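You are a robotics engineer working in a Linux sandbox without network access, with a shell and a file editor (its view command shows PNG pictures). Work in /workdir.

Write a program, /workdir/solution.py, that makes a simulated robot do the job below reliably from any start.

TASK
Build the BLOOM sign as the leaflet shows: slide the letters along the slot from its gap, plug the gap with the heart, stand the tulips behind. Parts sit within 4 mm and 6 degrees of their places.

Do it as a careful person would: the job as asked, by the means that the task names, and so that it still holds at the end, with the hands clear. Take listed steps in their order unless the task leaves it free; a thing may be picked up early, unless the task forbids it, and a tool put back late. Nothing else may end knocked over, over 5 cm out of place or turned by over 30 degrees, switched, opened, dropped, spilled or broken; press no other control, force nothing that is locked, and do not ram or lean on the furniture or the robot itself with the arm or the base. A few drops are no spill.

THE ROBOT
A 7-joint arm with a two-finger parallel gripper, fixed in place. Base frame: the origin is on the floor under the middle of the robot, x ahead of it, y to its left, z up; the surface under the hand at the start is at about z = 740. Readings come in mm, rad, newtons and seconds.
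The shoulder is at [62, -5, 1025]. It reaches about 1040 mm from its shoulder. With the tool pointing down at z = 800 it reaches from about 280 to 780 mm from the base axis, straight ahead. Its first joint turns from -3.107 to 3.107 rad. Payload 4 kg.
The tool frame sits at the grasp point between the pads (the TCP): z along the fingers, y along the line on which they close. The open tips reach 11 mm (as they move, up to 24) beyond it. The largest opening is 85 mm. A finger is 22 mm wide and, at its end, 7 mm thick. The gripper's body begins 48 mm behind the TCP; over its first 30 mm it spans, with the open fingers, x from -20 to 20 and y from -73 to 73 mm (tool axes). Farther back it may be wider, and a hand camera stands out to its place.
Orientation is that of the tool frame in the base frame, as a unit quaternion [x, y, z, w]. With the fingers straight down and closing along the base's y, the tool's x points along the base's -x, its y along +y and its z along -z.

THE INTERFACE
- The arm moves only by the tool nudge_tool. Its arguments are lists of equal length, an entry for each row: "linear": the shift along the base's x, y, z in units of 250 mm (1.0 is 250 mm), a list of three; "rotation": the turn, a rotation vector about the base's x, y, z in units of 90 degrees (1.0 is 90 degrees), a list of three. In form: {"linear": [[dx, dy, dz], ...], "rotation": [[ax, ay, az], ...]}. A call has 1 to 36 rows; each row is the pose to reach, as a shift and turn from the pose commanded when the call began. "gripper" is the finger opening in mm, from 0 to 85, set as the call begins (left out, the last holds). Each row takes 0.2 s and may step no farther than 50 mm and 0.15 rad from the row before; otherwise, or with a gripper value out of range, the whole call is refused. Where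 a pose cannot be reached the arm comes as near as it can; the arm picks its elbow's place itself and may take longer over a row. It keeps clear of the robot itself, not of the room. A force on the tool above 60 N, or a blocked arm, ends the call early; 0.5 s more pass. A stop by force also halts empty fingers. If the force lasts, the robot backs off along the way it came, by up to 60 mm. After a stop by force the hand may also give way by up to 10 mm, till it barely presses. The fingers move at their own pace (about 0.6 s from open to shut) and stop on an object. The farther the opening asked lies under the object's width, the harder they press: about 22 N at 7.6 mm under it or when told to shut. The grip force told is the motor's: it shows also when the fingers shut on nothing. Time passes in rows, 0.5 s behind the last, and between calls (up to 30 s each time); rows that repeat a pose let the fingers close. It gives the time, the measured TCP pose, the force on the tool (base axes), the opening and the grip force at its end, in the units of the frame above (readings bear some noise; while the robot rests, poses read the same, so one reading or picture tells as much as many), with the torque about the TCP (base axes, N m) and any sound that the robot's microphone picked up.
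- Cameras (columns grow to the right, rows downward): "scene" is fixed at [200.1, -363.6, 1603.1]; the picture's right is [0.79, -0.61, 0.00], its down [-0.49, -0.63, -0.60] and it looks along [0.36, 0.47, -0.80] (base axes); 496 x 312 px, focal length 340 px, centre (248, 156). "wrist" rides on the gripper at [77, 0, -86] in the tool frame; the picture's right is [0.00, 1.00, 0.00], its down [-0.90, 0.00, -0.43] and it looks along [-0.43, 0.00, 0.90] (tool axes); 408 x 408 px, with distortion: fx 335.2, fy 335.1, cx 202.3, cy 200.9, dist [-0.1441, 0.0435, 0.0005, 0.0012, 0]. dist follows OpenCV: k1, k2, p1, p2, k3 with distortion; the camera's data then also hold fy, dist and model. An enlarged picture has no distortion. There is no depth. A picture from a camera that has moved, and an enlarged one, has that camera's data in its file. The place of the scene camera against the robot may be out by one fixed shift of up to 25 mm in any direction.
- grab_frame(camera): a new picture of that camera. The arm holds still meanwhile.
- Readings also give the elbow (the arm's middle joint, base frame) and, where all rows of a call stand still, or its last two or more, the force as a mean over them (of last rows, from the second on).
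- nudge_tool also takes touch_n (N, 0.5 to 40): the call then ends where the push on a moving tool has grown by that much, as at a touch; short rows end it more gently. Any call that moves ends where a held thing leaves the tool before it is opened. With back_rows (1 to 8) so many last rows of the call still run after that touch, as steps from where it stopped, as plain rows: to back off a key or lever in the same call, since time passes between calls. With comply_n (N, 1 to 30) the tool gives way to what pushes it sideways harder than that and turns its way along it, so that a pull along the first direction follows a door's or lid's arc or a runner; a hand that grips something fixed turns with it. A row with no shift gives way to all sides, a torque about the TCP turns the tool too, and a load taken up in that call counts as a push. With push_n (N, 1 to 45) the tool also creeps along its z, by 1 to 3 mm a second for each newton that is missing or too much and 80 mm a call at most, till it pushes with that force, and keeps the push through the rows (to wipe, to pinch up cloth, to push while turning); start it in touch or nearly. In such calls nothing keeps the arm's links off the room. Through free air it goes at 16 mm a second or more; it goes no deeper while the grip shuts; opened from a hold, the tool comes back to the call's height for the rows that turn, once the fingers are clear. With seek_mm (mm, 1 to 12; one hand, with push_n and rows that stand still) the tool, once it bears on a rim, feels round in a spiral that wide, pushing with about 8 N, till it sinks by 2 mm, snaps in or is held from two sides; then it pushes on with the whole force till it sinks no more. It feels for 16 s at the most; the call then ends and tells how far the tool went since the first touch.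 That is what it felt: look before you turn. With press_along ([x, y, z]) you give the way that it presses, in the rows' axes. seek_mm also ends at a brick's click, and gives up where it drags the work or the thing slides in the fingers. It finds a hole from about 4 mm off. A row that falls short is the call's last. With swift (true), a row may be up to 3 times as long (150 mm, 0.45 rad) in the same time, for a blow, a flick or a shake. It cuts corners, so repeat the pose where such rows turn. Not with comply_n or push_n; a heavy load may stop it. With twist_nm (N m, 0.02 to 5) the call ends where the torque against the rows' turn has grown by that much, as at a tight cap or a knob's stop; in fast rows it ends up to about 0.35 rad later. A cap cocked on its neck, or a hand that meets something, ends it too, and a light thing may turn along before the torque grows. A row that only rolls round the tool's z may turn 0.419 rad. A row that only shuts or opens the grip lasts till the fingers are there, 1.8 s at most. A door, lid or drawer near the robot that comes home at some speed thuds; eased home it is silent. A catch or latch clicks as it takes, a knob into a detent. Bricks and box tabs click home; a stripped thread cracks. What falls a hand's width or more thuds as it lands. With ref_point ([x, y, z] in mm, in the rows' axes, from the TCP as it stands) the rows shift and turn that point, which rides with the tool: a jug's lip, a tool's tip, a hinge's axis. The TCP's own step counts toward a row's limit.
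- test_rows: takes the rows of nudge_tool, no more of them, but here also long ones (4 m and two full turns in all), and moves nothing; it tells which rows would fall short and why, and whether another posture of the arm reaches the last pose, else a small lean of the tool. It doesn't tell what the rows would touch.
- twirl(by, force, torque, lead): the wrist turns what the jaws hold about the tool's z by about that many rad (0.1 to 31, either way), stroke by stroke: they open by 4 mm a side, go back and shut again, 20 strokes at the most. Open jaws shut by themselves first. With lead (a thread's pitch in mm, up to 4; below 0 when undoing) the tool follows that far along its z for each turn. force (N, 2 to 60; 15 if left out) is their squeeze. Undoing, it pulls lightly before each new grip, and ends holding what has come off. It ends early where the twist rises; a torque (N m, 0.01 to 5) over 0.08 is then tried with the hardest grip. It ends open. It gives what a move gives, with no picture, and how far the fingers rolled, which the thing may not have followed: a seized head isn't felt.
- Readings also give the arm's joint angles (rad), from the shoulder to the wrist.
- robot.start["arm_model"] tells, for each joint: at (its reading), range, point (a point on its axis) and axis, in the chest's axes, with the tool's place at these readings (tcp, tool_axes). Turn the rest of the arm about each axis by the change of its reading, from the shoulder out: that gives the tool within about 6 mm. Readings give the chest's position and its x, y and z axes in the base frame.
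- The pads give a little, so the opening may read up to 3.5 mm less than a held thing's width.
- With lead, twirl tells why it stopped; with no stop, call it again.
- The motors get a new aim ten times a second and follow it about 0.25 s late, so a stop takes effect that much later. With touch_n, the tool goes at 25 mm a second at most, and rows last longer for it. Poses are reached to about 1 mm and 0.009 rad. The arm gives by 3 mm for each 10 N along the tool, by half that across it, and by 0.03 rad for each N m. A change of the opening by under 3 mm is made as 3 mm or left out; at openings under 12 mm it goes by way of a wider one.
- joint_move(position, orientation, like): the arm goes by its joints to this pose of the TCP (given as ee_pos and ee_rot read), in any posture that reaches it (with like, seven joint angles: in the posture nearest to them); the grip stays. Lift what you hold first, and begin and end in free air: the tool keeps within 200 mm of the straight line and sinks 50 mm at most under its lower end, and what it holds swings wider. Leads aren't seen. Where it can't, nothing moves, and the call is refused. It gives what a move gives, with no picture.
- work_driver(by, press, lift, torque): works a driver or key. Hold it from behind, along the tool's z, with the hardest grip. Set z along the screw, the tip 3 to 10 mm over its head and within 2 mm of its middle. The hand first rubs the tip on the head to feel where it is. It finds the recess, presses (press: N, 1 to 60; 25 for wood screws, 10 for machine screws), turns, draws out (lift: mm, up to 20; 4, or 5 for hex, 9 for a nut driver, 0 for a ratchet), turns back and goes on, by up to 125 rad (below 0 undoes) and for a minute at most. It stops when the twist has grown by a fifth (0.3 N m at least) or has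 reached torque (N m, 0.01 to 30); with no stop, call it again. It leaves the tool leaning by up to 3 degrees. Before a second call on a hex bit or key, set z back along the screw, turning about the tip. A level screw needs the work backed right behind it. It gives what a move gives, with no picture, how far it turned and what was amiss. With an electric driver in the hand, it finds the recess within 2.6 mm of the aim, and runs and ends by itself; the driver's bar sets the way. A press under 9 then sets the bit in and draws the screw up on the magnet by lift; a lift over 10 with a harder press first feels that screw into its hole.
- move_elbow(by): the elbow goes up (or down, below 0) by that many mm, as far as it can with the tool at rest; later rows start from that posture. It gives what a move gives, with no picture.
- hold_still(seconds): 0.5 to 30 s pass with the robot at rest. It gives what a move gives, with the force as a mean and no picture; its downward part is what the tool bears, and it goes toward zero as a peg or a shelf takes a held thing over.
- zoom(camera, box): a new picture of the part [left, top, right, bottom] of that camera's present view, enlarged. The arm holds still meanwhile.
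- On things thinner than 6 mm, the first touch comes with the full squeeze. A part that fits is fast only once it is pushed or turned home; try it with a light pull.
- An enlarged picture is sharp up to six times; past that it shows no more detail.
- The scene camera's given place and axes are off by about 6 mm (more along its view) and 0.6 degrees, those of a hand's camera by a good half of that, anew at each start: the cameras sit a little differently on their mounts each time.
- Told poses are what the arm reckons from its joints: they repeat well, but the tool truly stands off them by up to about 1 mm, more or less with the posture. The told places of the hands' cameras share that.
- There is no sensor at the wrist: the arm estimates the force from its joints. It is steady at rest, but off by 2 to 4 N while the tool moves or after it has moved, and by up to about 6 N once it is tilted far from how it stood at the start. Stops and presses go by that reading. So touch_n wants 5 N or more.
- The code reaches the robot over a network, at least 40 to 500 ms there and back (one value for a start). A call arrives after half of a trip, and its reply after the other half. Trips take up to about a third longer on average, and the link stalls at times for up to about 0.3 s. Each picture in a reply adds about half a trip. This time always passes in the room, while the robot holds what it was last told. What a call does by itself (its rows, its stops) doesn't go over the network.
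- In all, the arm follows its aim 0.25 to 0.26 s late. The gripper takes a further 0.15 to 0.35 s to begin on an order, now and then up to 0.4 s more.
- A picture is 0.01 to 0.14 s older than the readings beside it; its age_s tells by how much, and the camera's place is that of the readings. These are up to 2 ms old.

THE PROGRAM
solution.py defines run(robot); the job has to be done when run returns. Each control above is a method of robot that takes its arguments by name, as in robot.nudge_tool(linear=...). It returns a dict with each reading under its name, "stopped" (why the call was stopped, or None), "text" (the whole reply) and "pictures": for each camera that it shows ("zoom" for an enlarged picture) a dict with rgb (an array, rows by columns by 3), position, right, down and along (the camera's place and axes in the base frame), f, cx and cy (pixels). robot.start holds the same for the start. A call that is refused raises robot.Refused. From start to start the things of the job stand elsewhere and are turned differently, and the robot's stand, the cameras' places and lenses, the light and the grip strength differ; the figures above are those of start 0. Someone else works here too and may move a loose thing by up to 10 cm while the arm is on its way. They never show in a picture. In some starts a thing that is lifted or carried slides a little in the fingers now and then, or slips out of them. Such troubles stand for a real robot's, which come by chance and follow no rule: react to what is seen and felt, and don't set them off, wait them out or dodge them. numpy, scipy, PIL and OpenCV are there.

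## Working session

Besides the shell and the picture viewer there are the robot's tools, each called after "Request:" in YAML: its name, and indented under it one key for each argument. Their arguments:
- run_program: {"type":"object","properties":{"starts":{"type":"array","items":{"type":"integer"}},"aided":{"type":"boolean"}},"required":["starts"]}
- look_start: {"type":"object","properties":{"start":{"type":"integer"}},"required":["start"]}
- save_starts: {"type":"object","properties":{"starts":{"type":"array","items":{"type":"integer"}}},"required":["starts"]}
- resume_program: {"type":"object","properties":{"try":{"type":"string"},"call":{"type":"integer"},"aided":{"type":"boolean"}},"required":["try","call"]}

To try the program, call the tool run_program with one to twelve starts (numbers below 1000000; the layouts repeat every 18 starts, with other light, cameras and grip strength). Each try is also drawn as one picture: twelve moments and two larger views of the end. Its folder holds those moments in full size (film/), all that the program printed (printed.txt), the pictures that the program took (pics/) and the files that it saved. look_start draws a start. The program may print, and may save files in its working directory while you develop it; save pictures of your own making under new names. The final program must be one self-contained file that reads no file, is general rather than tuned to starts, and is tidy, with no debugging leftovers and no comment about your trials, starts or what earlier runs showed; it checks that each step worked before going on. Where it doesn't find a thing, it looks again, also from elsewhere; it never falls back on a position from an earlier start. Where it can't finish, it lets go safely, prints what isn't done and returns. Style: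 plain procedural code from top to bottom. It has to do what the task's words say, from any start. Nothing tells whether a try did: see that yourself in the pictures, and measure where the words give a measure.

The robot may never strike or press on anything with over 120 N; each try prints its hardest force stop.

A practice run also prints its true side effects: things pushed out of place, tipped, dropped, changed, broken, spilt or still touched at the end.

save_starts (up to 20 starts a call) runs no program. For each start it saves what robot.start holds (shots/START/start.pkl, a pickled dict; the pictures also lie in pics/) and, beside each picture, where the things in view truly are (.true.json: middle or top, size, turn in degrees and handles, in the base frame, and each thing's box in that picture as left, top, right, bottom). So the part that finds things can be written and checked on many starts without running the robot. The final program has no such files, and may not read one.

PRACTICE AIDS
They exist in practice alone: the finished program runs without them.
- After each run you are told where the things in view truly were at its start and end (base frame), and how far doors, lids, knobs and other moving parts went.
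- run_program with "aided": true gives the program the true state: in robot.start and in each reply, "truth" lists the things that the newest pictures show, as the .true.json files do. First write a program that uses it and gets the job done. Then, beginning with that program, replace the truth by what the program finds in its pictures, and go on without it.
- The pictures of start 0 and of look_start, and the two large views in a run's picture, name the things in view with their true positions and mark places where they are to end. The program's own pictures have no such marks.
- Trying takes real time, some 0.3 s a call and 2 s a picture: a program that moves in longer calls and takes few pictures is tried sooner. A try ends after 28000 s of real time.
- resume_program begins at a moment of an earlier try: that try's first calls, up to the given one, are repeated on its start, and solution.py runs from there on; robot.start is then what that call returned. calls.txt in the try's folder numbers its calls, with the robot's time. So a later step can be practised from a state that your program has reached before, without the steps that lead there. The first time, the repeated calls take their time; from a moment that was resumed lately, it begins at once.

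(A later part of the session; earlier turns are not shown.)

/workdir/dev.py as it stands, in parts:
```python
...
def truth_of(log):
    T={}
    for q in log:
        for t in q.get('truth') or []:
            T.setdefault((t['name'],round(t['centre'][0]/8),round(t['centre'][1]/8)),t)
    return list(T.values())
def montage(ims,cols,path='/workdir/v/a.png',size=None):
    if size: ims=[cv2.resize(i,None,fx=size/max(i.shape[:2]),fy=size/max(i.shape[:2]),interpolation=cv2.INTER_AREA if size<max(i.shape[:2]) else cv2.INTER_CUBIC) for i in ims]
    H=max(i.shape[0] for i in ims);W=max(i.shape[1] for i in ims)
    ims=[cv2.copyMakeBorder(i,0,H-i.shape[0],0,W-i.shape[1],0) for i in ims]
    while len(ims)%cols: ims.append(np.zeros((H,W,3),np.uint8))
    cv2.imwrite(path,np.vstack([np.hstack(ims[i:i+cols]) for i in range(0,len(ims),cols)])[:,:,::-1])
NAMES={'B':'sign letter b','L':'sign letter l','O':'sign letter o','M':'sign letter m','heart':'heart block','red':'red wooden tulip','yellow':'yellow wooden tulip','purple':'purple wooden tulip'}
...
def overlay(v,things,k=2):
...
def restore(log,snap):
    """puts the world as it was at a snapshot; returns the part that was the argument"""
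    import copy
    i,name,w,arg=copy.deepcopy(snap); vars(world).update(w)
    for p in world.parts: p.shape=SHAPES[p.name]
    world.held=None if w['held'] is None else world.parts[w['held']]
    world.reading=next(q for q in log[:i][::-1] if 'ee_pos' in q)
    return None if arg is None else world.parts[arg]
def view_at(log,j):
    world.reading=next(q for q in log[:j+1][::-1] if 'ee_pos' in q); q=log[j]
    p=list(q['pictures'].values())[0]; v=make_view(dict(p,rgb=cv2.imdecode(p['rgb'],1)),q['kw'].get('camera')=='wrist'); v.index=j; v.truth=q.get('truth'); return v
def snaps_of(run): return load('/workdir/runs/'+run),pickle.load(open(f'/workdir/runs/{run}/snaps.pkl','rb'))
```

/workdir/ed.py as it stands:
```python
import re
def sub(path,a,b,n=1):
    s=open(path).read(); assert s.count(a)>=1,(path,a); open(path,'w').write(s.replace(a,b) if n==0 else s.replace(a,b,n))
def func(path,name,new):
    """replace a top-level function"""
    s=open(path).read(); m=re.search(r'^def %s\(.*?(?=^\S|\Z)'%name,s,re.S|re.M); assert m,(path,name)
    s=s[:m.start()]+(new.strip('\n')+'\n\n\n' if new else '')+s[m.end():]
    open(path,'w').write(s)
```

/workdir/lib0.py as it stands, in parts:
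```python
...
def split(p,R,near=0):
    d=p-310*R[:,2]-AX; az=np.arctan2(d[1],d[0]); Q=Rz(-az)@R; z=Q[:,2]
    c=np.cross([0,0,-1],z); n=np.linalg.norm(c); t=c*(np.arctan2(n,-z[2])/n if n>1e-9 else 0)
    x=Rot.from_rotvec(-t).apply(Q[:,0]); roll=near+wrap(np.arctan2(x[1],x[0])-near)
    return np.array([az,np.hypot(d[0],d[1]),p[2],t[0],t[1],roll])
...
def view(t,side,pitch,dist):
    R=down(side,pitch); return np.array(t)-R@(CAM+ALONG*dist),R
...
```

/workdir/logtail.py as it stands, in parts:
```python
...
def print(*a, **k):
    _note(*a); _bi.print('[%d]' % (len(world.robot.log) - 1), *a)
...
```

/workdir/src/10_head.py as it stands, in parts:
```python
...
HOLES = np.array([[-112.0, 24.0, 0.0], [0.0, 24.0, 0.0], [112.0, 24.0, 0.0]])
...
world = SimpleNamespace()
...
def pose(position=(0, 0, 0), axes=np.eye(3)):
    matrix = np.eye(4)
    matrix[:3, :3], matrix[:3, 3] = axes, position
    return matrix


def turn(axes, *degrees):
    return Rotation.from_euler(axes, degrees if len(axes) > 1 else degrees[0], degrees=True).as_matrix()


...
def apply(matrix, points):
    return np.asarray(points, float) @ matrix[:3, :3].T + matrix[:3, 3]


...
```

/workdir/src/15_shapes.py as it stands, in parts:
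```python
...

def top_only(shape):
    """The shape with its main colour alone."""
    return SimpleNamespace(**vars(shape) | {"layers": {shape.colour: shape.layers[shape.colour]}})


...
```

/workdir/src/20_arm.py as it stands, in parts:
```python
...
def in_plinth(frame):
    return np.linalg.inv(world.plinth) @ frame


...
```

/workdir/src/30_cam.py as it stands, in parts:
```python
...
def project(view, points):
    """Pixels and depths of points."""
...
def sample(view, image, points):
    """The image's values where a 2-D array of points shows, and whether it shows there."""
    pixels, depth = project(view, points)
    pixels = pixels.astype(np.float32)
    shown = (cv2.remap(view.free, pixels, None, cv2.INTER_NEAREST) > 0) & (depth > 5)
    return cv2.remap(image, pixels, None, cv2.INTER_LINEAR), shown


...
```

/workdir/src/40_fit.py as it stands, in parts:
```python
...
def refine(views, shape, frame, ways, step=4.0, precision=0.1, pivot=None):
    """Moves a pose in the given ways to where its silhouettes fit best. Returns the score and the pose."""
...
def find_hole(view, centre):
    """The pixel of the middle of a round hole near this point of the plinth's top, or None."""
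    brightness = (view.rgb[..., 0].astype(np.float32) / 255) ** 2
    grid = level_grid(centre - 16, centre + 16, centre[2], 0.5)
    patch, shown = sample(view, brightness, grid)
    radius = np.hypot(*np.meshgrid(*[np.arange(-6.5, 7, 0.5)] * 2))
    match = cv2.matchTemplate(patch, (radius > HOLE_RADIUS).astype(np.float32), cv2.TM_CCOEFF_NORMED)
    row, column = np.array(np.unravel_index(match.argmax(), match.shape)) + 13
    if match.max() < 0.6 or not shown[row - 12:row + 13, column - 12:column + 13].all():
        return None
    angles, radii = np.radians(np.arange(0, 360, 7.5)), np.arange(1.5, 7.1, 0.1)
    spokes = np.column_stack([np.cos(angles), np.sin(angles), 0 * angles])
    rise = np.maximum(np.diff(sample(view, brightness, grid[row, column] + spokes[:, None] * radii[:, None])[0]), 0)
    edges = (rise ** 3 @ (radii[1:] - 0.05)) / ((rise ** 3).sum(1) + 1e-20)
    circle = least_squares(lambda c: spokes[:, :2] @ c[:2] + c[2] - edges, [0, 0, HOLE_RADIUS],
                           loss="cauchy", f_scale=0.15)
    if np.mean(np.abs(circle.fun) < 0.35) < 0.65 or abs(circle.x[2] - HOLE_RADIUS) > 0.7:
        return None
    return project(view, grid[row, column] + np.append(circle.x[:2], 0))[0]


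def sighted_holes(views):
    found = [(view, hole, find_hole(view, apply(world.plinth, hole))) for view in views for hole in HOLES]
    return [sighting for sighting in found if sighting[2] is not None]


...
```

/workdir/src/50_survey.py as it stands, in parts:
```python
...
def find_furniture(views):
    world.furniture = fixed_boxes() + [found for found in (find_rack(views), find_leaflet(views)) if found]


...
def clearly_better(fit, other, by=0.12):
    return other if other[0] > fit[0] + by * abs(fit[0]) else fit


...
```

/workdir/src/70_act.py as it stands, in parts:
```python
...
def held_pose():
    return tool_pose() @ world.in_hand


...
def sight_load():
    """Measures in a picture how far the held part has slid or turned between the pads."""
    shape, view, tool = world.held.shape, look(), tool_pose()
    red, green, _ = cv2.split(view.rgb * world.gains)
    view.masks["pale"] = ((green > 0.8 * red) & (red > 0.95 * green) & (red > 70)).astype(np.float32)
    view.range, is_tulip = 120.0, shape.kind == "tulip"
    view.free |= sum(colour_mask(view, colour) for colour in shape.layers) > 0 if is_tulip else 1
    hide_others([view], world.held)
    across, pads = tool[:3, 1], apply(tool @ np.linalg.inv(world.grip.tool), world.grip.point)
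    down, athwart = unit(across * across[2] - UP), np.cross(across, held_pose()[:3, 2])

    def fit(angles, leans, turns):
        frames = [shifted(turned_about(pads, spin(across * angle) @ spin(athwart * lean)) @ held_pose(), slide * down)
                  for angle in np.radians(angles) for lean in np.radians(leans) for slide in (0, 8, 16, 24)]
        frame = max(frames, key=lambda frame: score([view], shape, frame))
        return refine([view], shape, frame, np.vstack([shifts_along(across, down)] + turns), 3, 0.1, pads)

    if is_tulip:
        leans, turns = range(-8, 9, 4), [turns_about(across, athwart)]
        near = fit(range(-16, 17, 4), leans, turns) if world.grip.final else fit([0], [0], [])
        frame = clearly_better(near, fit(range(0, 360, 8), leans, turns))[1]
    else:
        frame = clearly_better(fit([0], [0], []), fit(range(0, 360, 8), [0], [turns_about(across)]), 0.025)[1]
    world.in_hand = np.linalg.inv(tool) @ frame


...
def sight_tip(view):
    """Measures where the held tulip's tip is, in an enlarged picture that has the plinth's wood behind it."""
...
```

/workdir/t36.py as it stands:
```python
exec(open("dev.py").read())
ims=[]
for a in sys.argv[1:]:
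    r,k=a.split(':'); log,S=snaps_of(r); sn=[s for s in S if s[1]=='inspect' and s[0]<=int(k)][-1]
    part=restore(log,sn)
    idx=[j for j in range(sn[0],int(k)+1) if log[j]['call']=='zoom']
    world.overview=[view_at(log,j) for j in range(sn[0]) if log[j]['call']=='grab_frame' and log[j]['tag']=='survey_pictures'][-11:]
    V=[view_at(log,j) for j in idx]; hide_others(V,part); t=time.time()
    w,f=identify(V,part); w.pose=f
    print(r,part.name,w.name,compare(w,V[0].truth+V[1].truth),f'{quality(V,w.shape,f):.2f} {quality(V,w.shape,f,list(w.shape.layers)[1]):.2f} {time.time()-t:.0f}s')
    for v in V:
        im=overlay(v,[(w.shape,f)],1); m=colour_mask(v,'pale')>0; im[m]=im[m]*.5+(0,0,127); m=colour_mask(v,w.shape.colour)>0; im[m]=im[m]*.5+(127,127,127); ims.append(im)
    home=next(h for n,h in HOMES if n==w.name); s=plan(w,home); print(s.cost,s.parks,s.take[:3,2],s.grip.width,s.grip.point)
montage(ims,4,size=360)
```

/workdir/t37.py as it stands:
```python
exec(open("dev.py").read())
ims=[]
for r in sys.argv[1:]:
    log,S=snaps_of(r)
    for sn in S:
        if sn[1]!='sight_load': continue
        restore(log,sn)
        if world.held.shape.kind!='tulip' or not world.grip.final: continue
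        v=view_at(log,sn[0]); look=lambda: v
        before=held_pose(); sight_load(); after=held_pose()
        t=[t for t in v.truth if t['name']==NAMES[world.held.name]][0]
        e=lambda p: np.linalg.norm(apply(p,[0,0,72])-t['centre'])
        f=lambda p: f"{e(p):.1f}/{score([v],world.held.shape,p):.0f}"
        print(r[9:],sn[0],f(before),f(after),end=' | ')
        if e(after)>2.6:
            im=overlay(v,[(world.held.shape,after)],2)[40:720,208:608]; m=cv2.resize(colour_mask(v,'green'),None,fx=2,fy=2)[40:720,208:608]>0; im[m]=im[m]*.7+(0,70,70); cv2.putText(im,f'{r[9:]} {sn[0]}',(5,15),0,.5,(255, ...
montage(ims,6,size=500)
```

View /workdir/v/a.png

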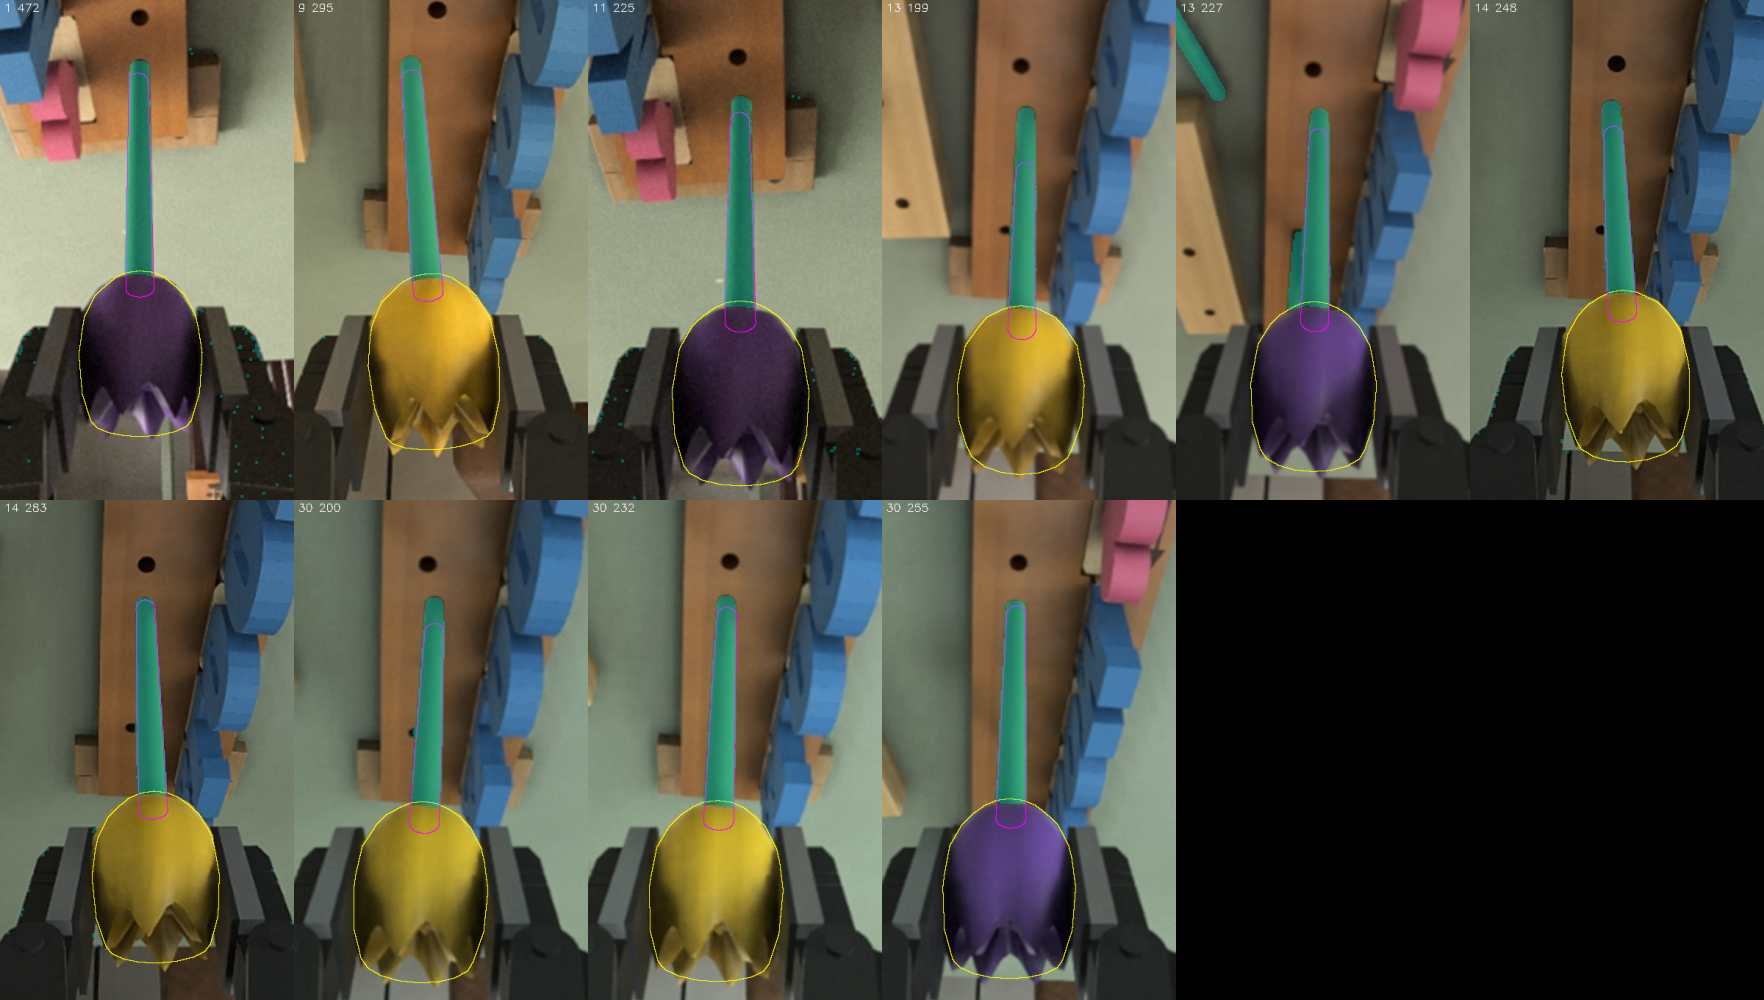

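```bash
cd /workdir; cat > /tmp/e.py <<'EOF'
import sys; sys.path.insert(0,'/workdir')
from ed import *
func('src/15_shapes.py','top_only','''def only(shape, colour=None):
    """The shape with one of its colours alone, by default the main one."""
    return SimpleNamespace(**vars(shape) | {"layers": {colour or shape.colour: shape.layers[colour or shape.colour]}})
''')
for f in ('50_survey','70_act'): sub(f'src/{f}.py','top_only(','only(',0)
sub('src/70_act.py','''        near = fit(range(-16, 17, 4), leans, turns) if world.grip.final else fit([0], [0], [])
        frame = clearly_better(near, fit(range(0, 360, 8), leans, turns))[1]
''','''        frame = clearly_better(fit([0], leans, [turns[0][1:]]), fit(range(0, 360, 8), leans, turns))[1]
        if world.grip.final:
            frame = refine([view], only(shape, "green"), frame, turns[0], 3, 0.1, apply(frame, shape.middle))[1]
''')
EOF
python /tmp/e.py; python t37.py 021_start{1,3,9,8,11,13,14,17,20,30}; cat > t38.py <<'EOF'
exec(open("dev.py").read())
ims=[]
for a in sys.argv[1:]:
    r,lo,hi=a.split(':'); log,S=snaps_of(r)
    for sn in S:
        if sn[1]!='sight_tip' or not int(lo)<=sn[0]<=int(hi): continue
        restore(log,sn); v=view_at(log,sn[0]-1); sight_tip(v); f=held_pose()
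        hole=min(apply(world.plinth,HOLES),key=lambda h:np.linalg.norm(h-f[:3,3]))
        im=overlay(v,[(world.held.shape,f)],2); ring=project(v,hole+4.25*np.array([turn('z',a)[0] for a in range(0,360,15)]))[0]
        for p in ring: cv2.circle(im,((p+.5)*2).astype(int),1,(0,255,255),-1)
        c=(ring.mean(0)*2).astype(int); im=im[max(c[1]-120,0):c[1]+280,max(c[0]-150,0):c[0]+150].copy()
        j=next(j for j in range(sn[0],sn[0]+14) if log[j].get('stopped') or log[j].get('kw',{}).get('touch_n'))
        w=world.reading; world.reading=log[j]; end=in_plinth(held_pose())[:3,3]-in_plinth(pose(hole))[:3,3]; world.reading=log[j-1]; pre=in_plinth(held_pose())[:3,3]-in_plinth(pose(hole))[:3,3]
        print(r,sn[0],(in_plinth(f)[:3,3]-in_plinth(pose(hole))[:3,3]).round(1),'pre',pre.round(1),'end',end.round(1),log[j]['force'],[t['tilt'] for t in v.truth if t['name']==NAMES[world.held.name]]); ims.append(im)
montage(ims,5,size=400)
EOF
python t38.py 021_start14:250:290 021_start30:200:240
```

```text
1 389 0.6/961 1.5/1022 | 1 430 0.3/922 0.8/950 | 1 472 0.8/802 0.6/821 | 3 212 2.0/1070 0.8/1133 | 3 236 0.8/1099 0.8/1105 | 3 334 1.0/1075 1.1/1084 | 9 213 1.2/1120 1.9/1127 | 9 295 5.1/861 3.1/1223 | 9 343 1.3/1158 2.3/1172 | 8 200 0.9/1097 1.1/1168 | 8 229 0.9/1182 0.9/1185 | 8 275 0.5/1095 0.9/1113 | 11 200 0.8/1147 2.2/1245 | 11 225 1.7/916 1.9/935 | 11 266 1.9/1058 2.3/1100 | 13 199 1.3/896 1.5/1049 | 13 227 0.2/938 1.7/1003 | 13 267 0.6/933 1.7/996 | 14 225 0.3/940 1.7/1007 | 14 248 3.1/953 2.9/1125 | 14 283 2.9/1123 3.7/1136 | 14 360 1.0/979 1.8/1066 | 17 211 0.6/1152 1.4/1170 | 17 241 1.7/1138 1.9/1154 | 17 264 1.6/1085 1.6/1114 | 20 235 1.5/1184 0.8/1249 | 20 263 0.6/1251 0.5/1259 | 20 310 1.0/1149 0.9/1171 | 30 200 2.2/1125 2.3/1226 | 30 232 0.4/1209 1.5/1232 | 30 255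 1.3/1125 2.2/1152 | 30 302 2.2/1049 1.7/1104 | 021_start14 252 [10.9  1.3 20.3] pre [ 0.2 -0.2  6. ] end [ 0.1 -0.5 -1.5] [-0.6, -1.6, 1.2] [6]
021_start14 258 [ 0.6 -0.4  4.4] pre [-0.1  0.3  3.5] end [-0.4  0.1  0. ] [-0.8, -0.4, 2.7] [1]
021_start14 270 [0.2 0.4 4.4] pre [-0.2  0.1  5.8] end [ 0.1  0.2 -0.2] [0.0, -2.3, 0.4] [1]
021_start14 276 [ 1.1 -1.   4.1] pre [0.2 0.1 6.8] end [-0.   0.2  0.2] [-1.3, 0.3, 2.0] [1]
021_start14 287 [ 4.8  1.  20. ] pre [-0.1 -0.3  7. ] end [ -0.3   0.3 -22.3] [-0.3, -1.8, 1.4] [0]
021_start30 204 [10.4  0.1 21. ] pre [ 0.3 -0.2  4.8] end [ 0.1 -0.2 -0.5] [-1.9, 0.0, 0.1] [6]
021_start30 211 [0.6 0.4 4.2] pre [-0.1 -0.2  5.2] end [-0.3 -0.2  0.1] [-1.3, -0.2, -0.8] [1]
021_start30 219 [ 0.4 -0.2  4.2] pre [-0.2  0.3  5.2] end [ 0.1  0.1 -0.1] [0.7, 0.4, 1.2] [0]
021_start30 225 [0.3 0.3 3.4] pre [0.1 0.2 5.1] end [-0.1 -0.2  0.1] [-1.7, 0.3, 0.0] [0]
021_start30 236 [ 7.4  1.7 20.2] pre [0.  0.3 5.5] end [  0.    0.6 -22.5] [-1.3, -0.9, -0.9] [3]
```

View /workdir/v/a.png

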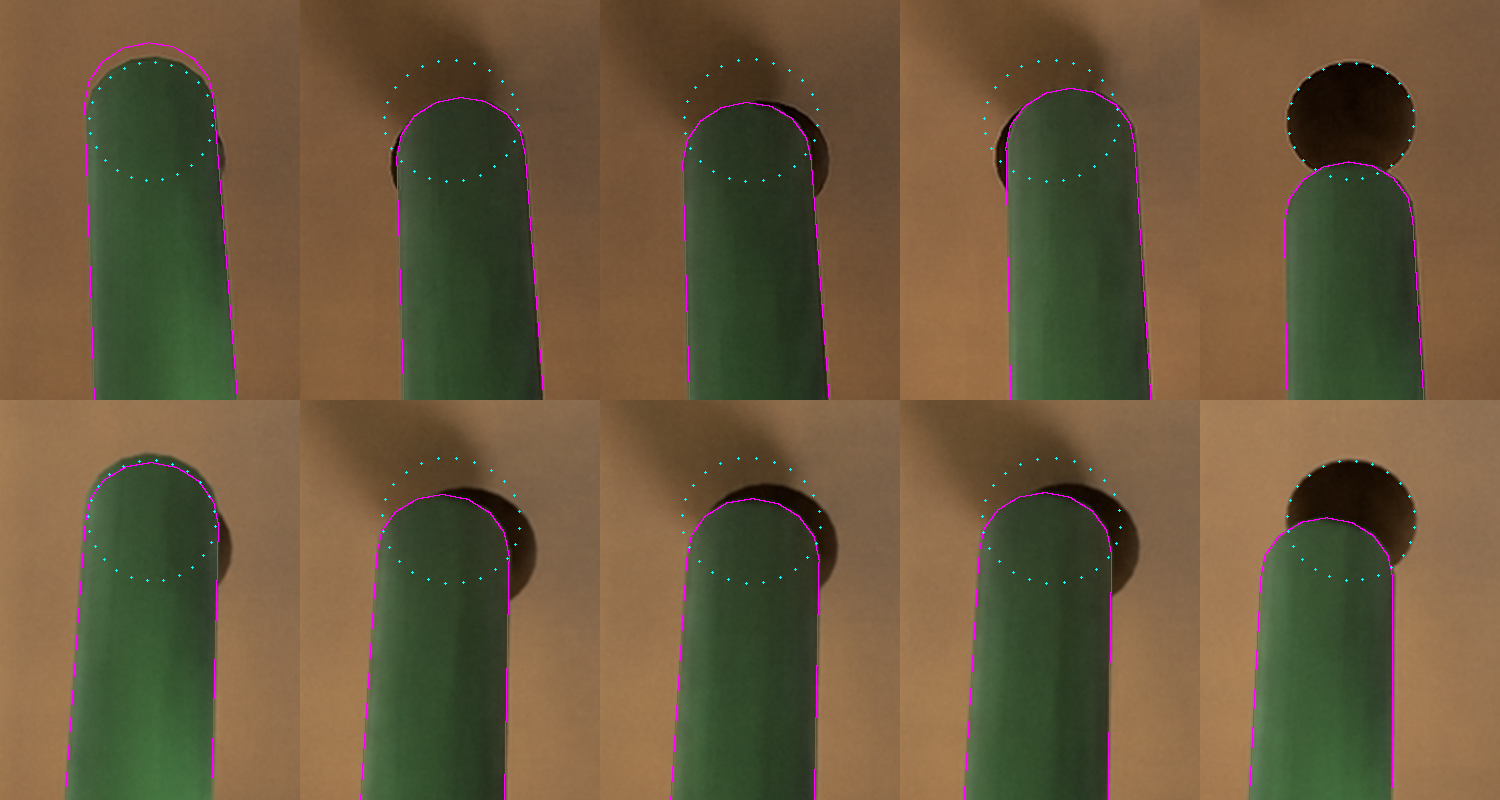

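```bash
cd /workdir; cat > /tmp/e.py <<'EOF'
import sys; sys.path.insert(0,'/workdir')
from ed import *
sub('src/40_fit.py','''    if match.max() < 0.6 or not shown[row - 12:row + 13, column - 12:column + 13].all():
        return None
''','''    red, green, _ = sample(view, view.rgb, grid[row - 4:row + 5, column - 4:column + 5])[0].mean((0, 1))
    if match.max() < 0.6 or green > red + 5 or not shown[row - 12:row + 13, column - 12:column + 13].all():
        return None
''')
EOF
python /tmp/e.py; sed -i "s/m=colour_mask(v,'pale')>0/m=colour_mask(v,list(w.shape.layers)[1])>0/" t36.py; python t36.py 021_start20:254 021_start9:203 021_start13:218 021_start9:233; python - <<'EOF'
exec(open("dev.py").read())
for s in (1,3,9,8,11,13,14,17,20,30):
    log,S=snaps_of(f'021_start{s}'); restore(log,S[1]); V=[view_at(log,j) for j in range(36) if log[j]['call']=='grab_frame' and log[j]['kw']['camera']=='wrist']
    print(len(sighted_holes(V)),end=' ')
    sn=[x for x in S if x[1]=='take_stock'][0]; restore(log,sn); find_furniture(V[:11]); T=truth_of(log[:40])
    t=[t for t in T if t['name']=='drying block'][0]; print((world.furniture[3][0][:3,3]-t['centre']).round(),len(world.furniture),end='; ')
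EOF
```

```text
021_start20 purple purple [  0.1 -10.9  -0.1] tilt 6.7 0.79 0.61 0s
0.24403276342341323 False [ 0.04  0.26 -0.96] 31 [  0.   0. 124.]
021_start9 purple purple [ 0.3  3.  -1.3] tilt -0.0 0.76 0.56 0s
0.31918655539503105 False [ 0.22 -0.3  -0.93] 31 [  0.   0. 124.]
021_start13 purple purple [-0.7 -2.9 -0.5] tilt 0.3 0.75 0.52 0s
0.3992723485270293 False [ 0.23  0.29 -0.93] 31 [  0.   0. 124.]
021_start9 red red [ 1.2  0.8 -1.2] tilt 0.1 0.78 0.84 0s
13.146897039556164 True [ 0.1   0.02 -0.99] 8 [ 0.  0. 82.]
25 [2. 1. 0.] 5; 25 [-0. -1. -0.] 5; 25 [ 0.  1. -1.] 5; 25 [ 1. -1. -0.] 5; 25 [-1.  1. -0.] 5; 25 [-1.  0. -0.] 5; 26 [-0.  1.  0.] 5; 25 [-1.  0. -1.] 5; 26 [-0. -1. -0.] 5; 25 [-0. -1.  0.] 5; 
```

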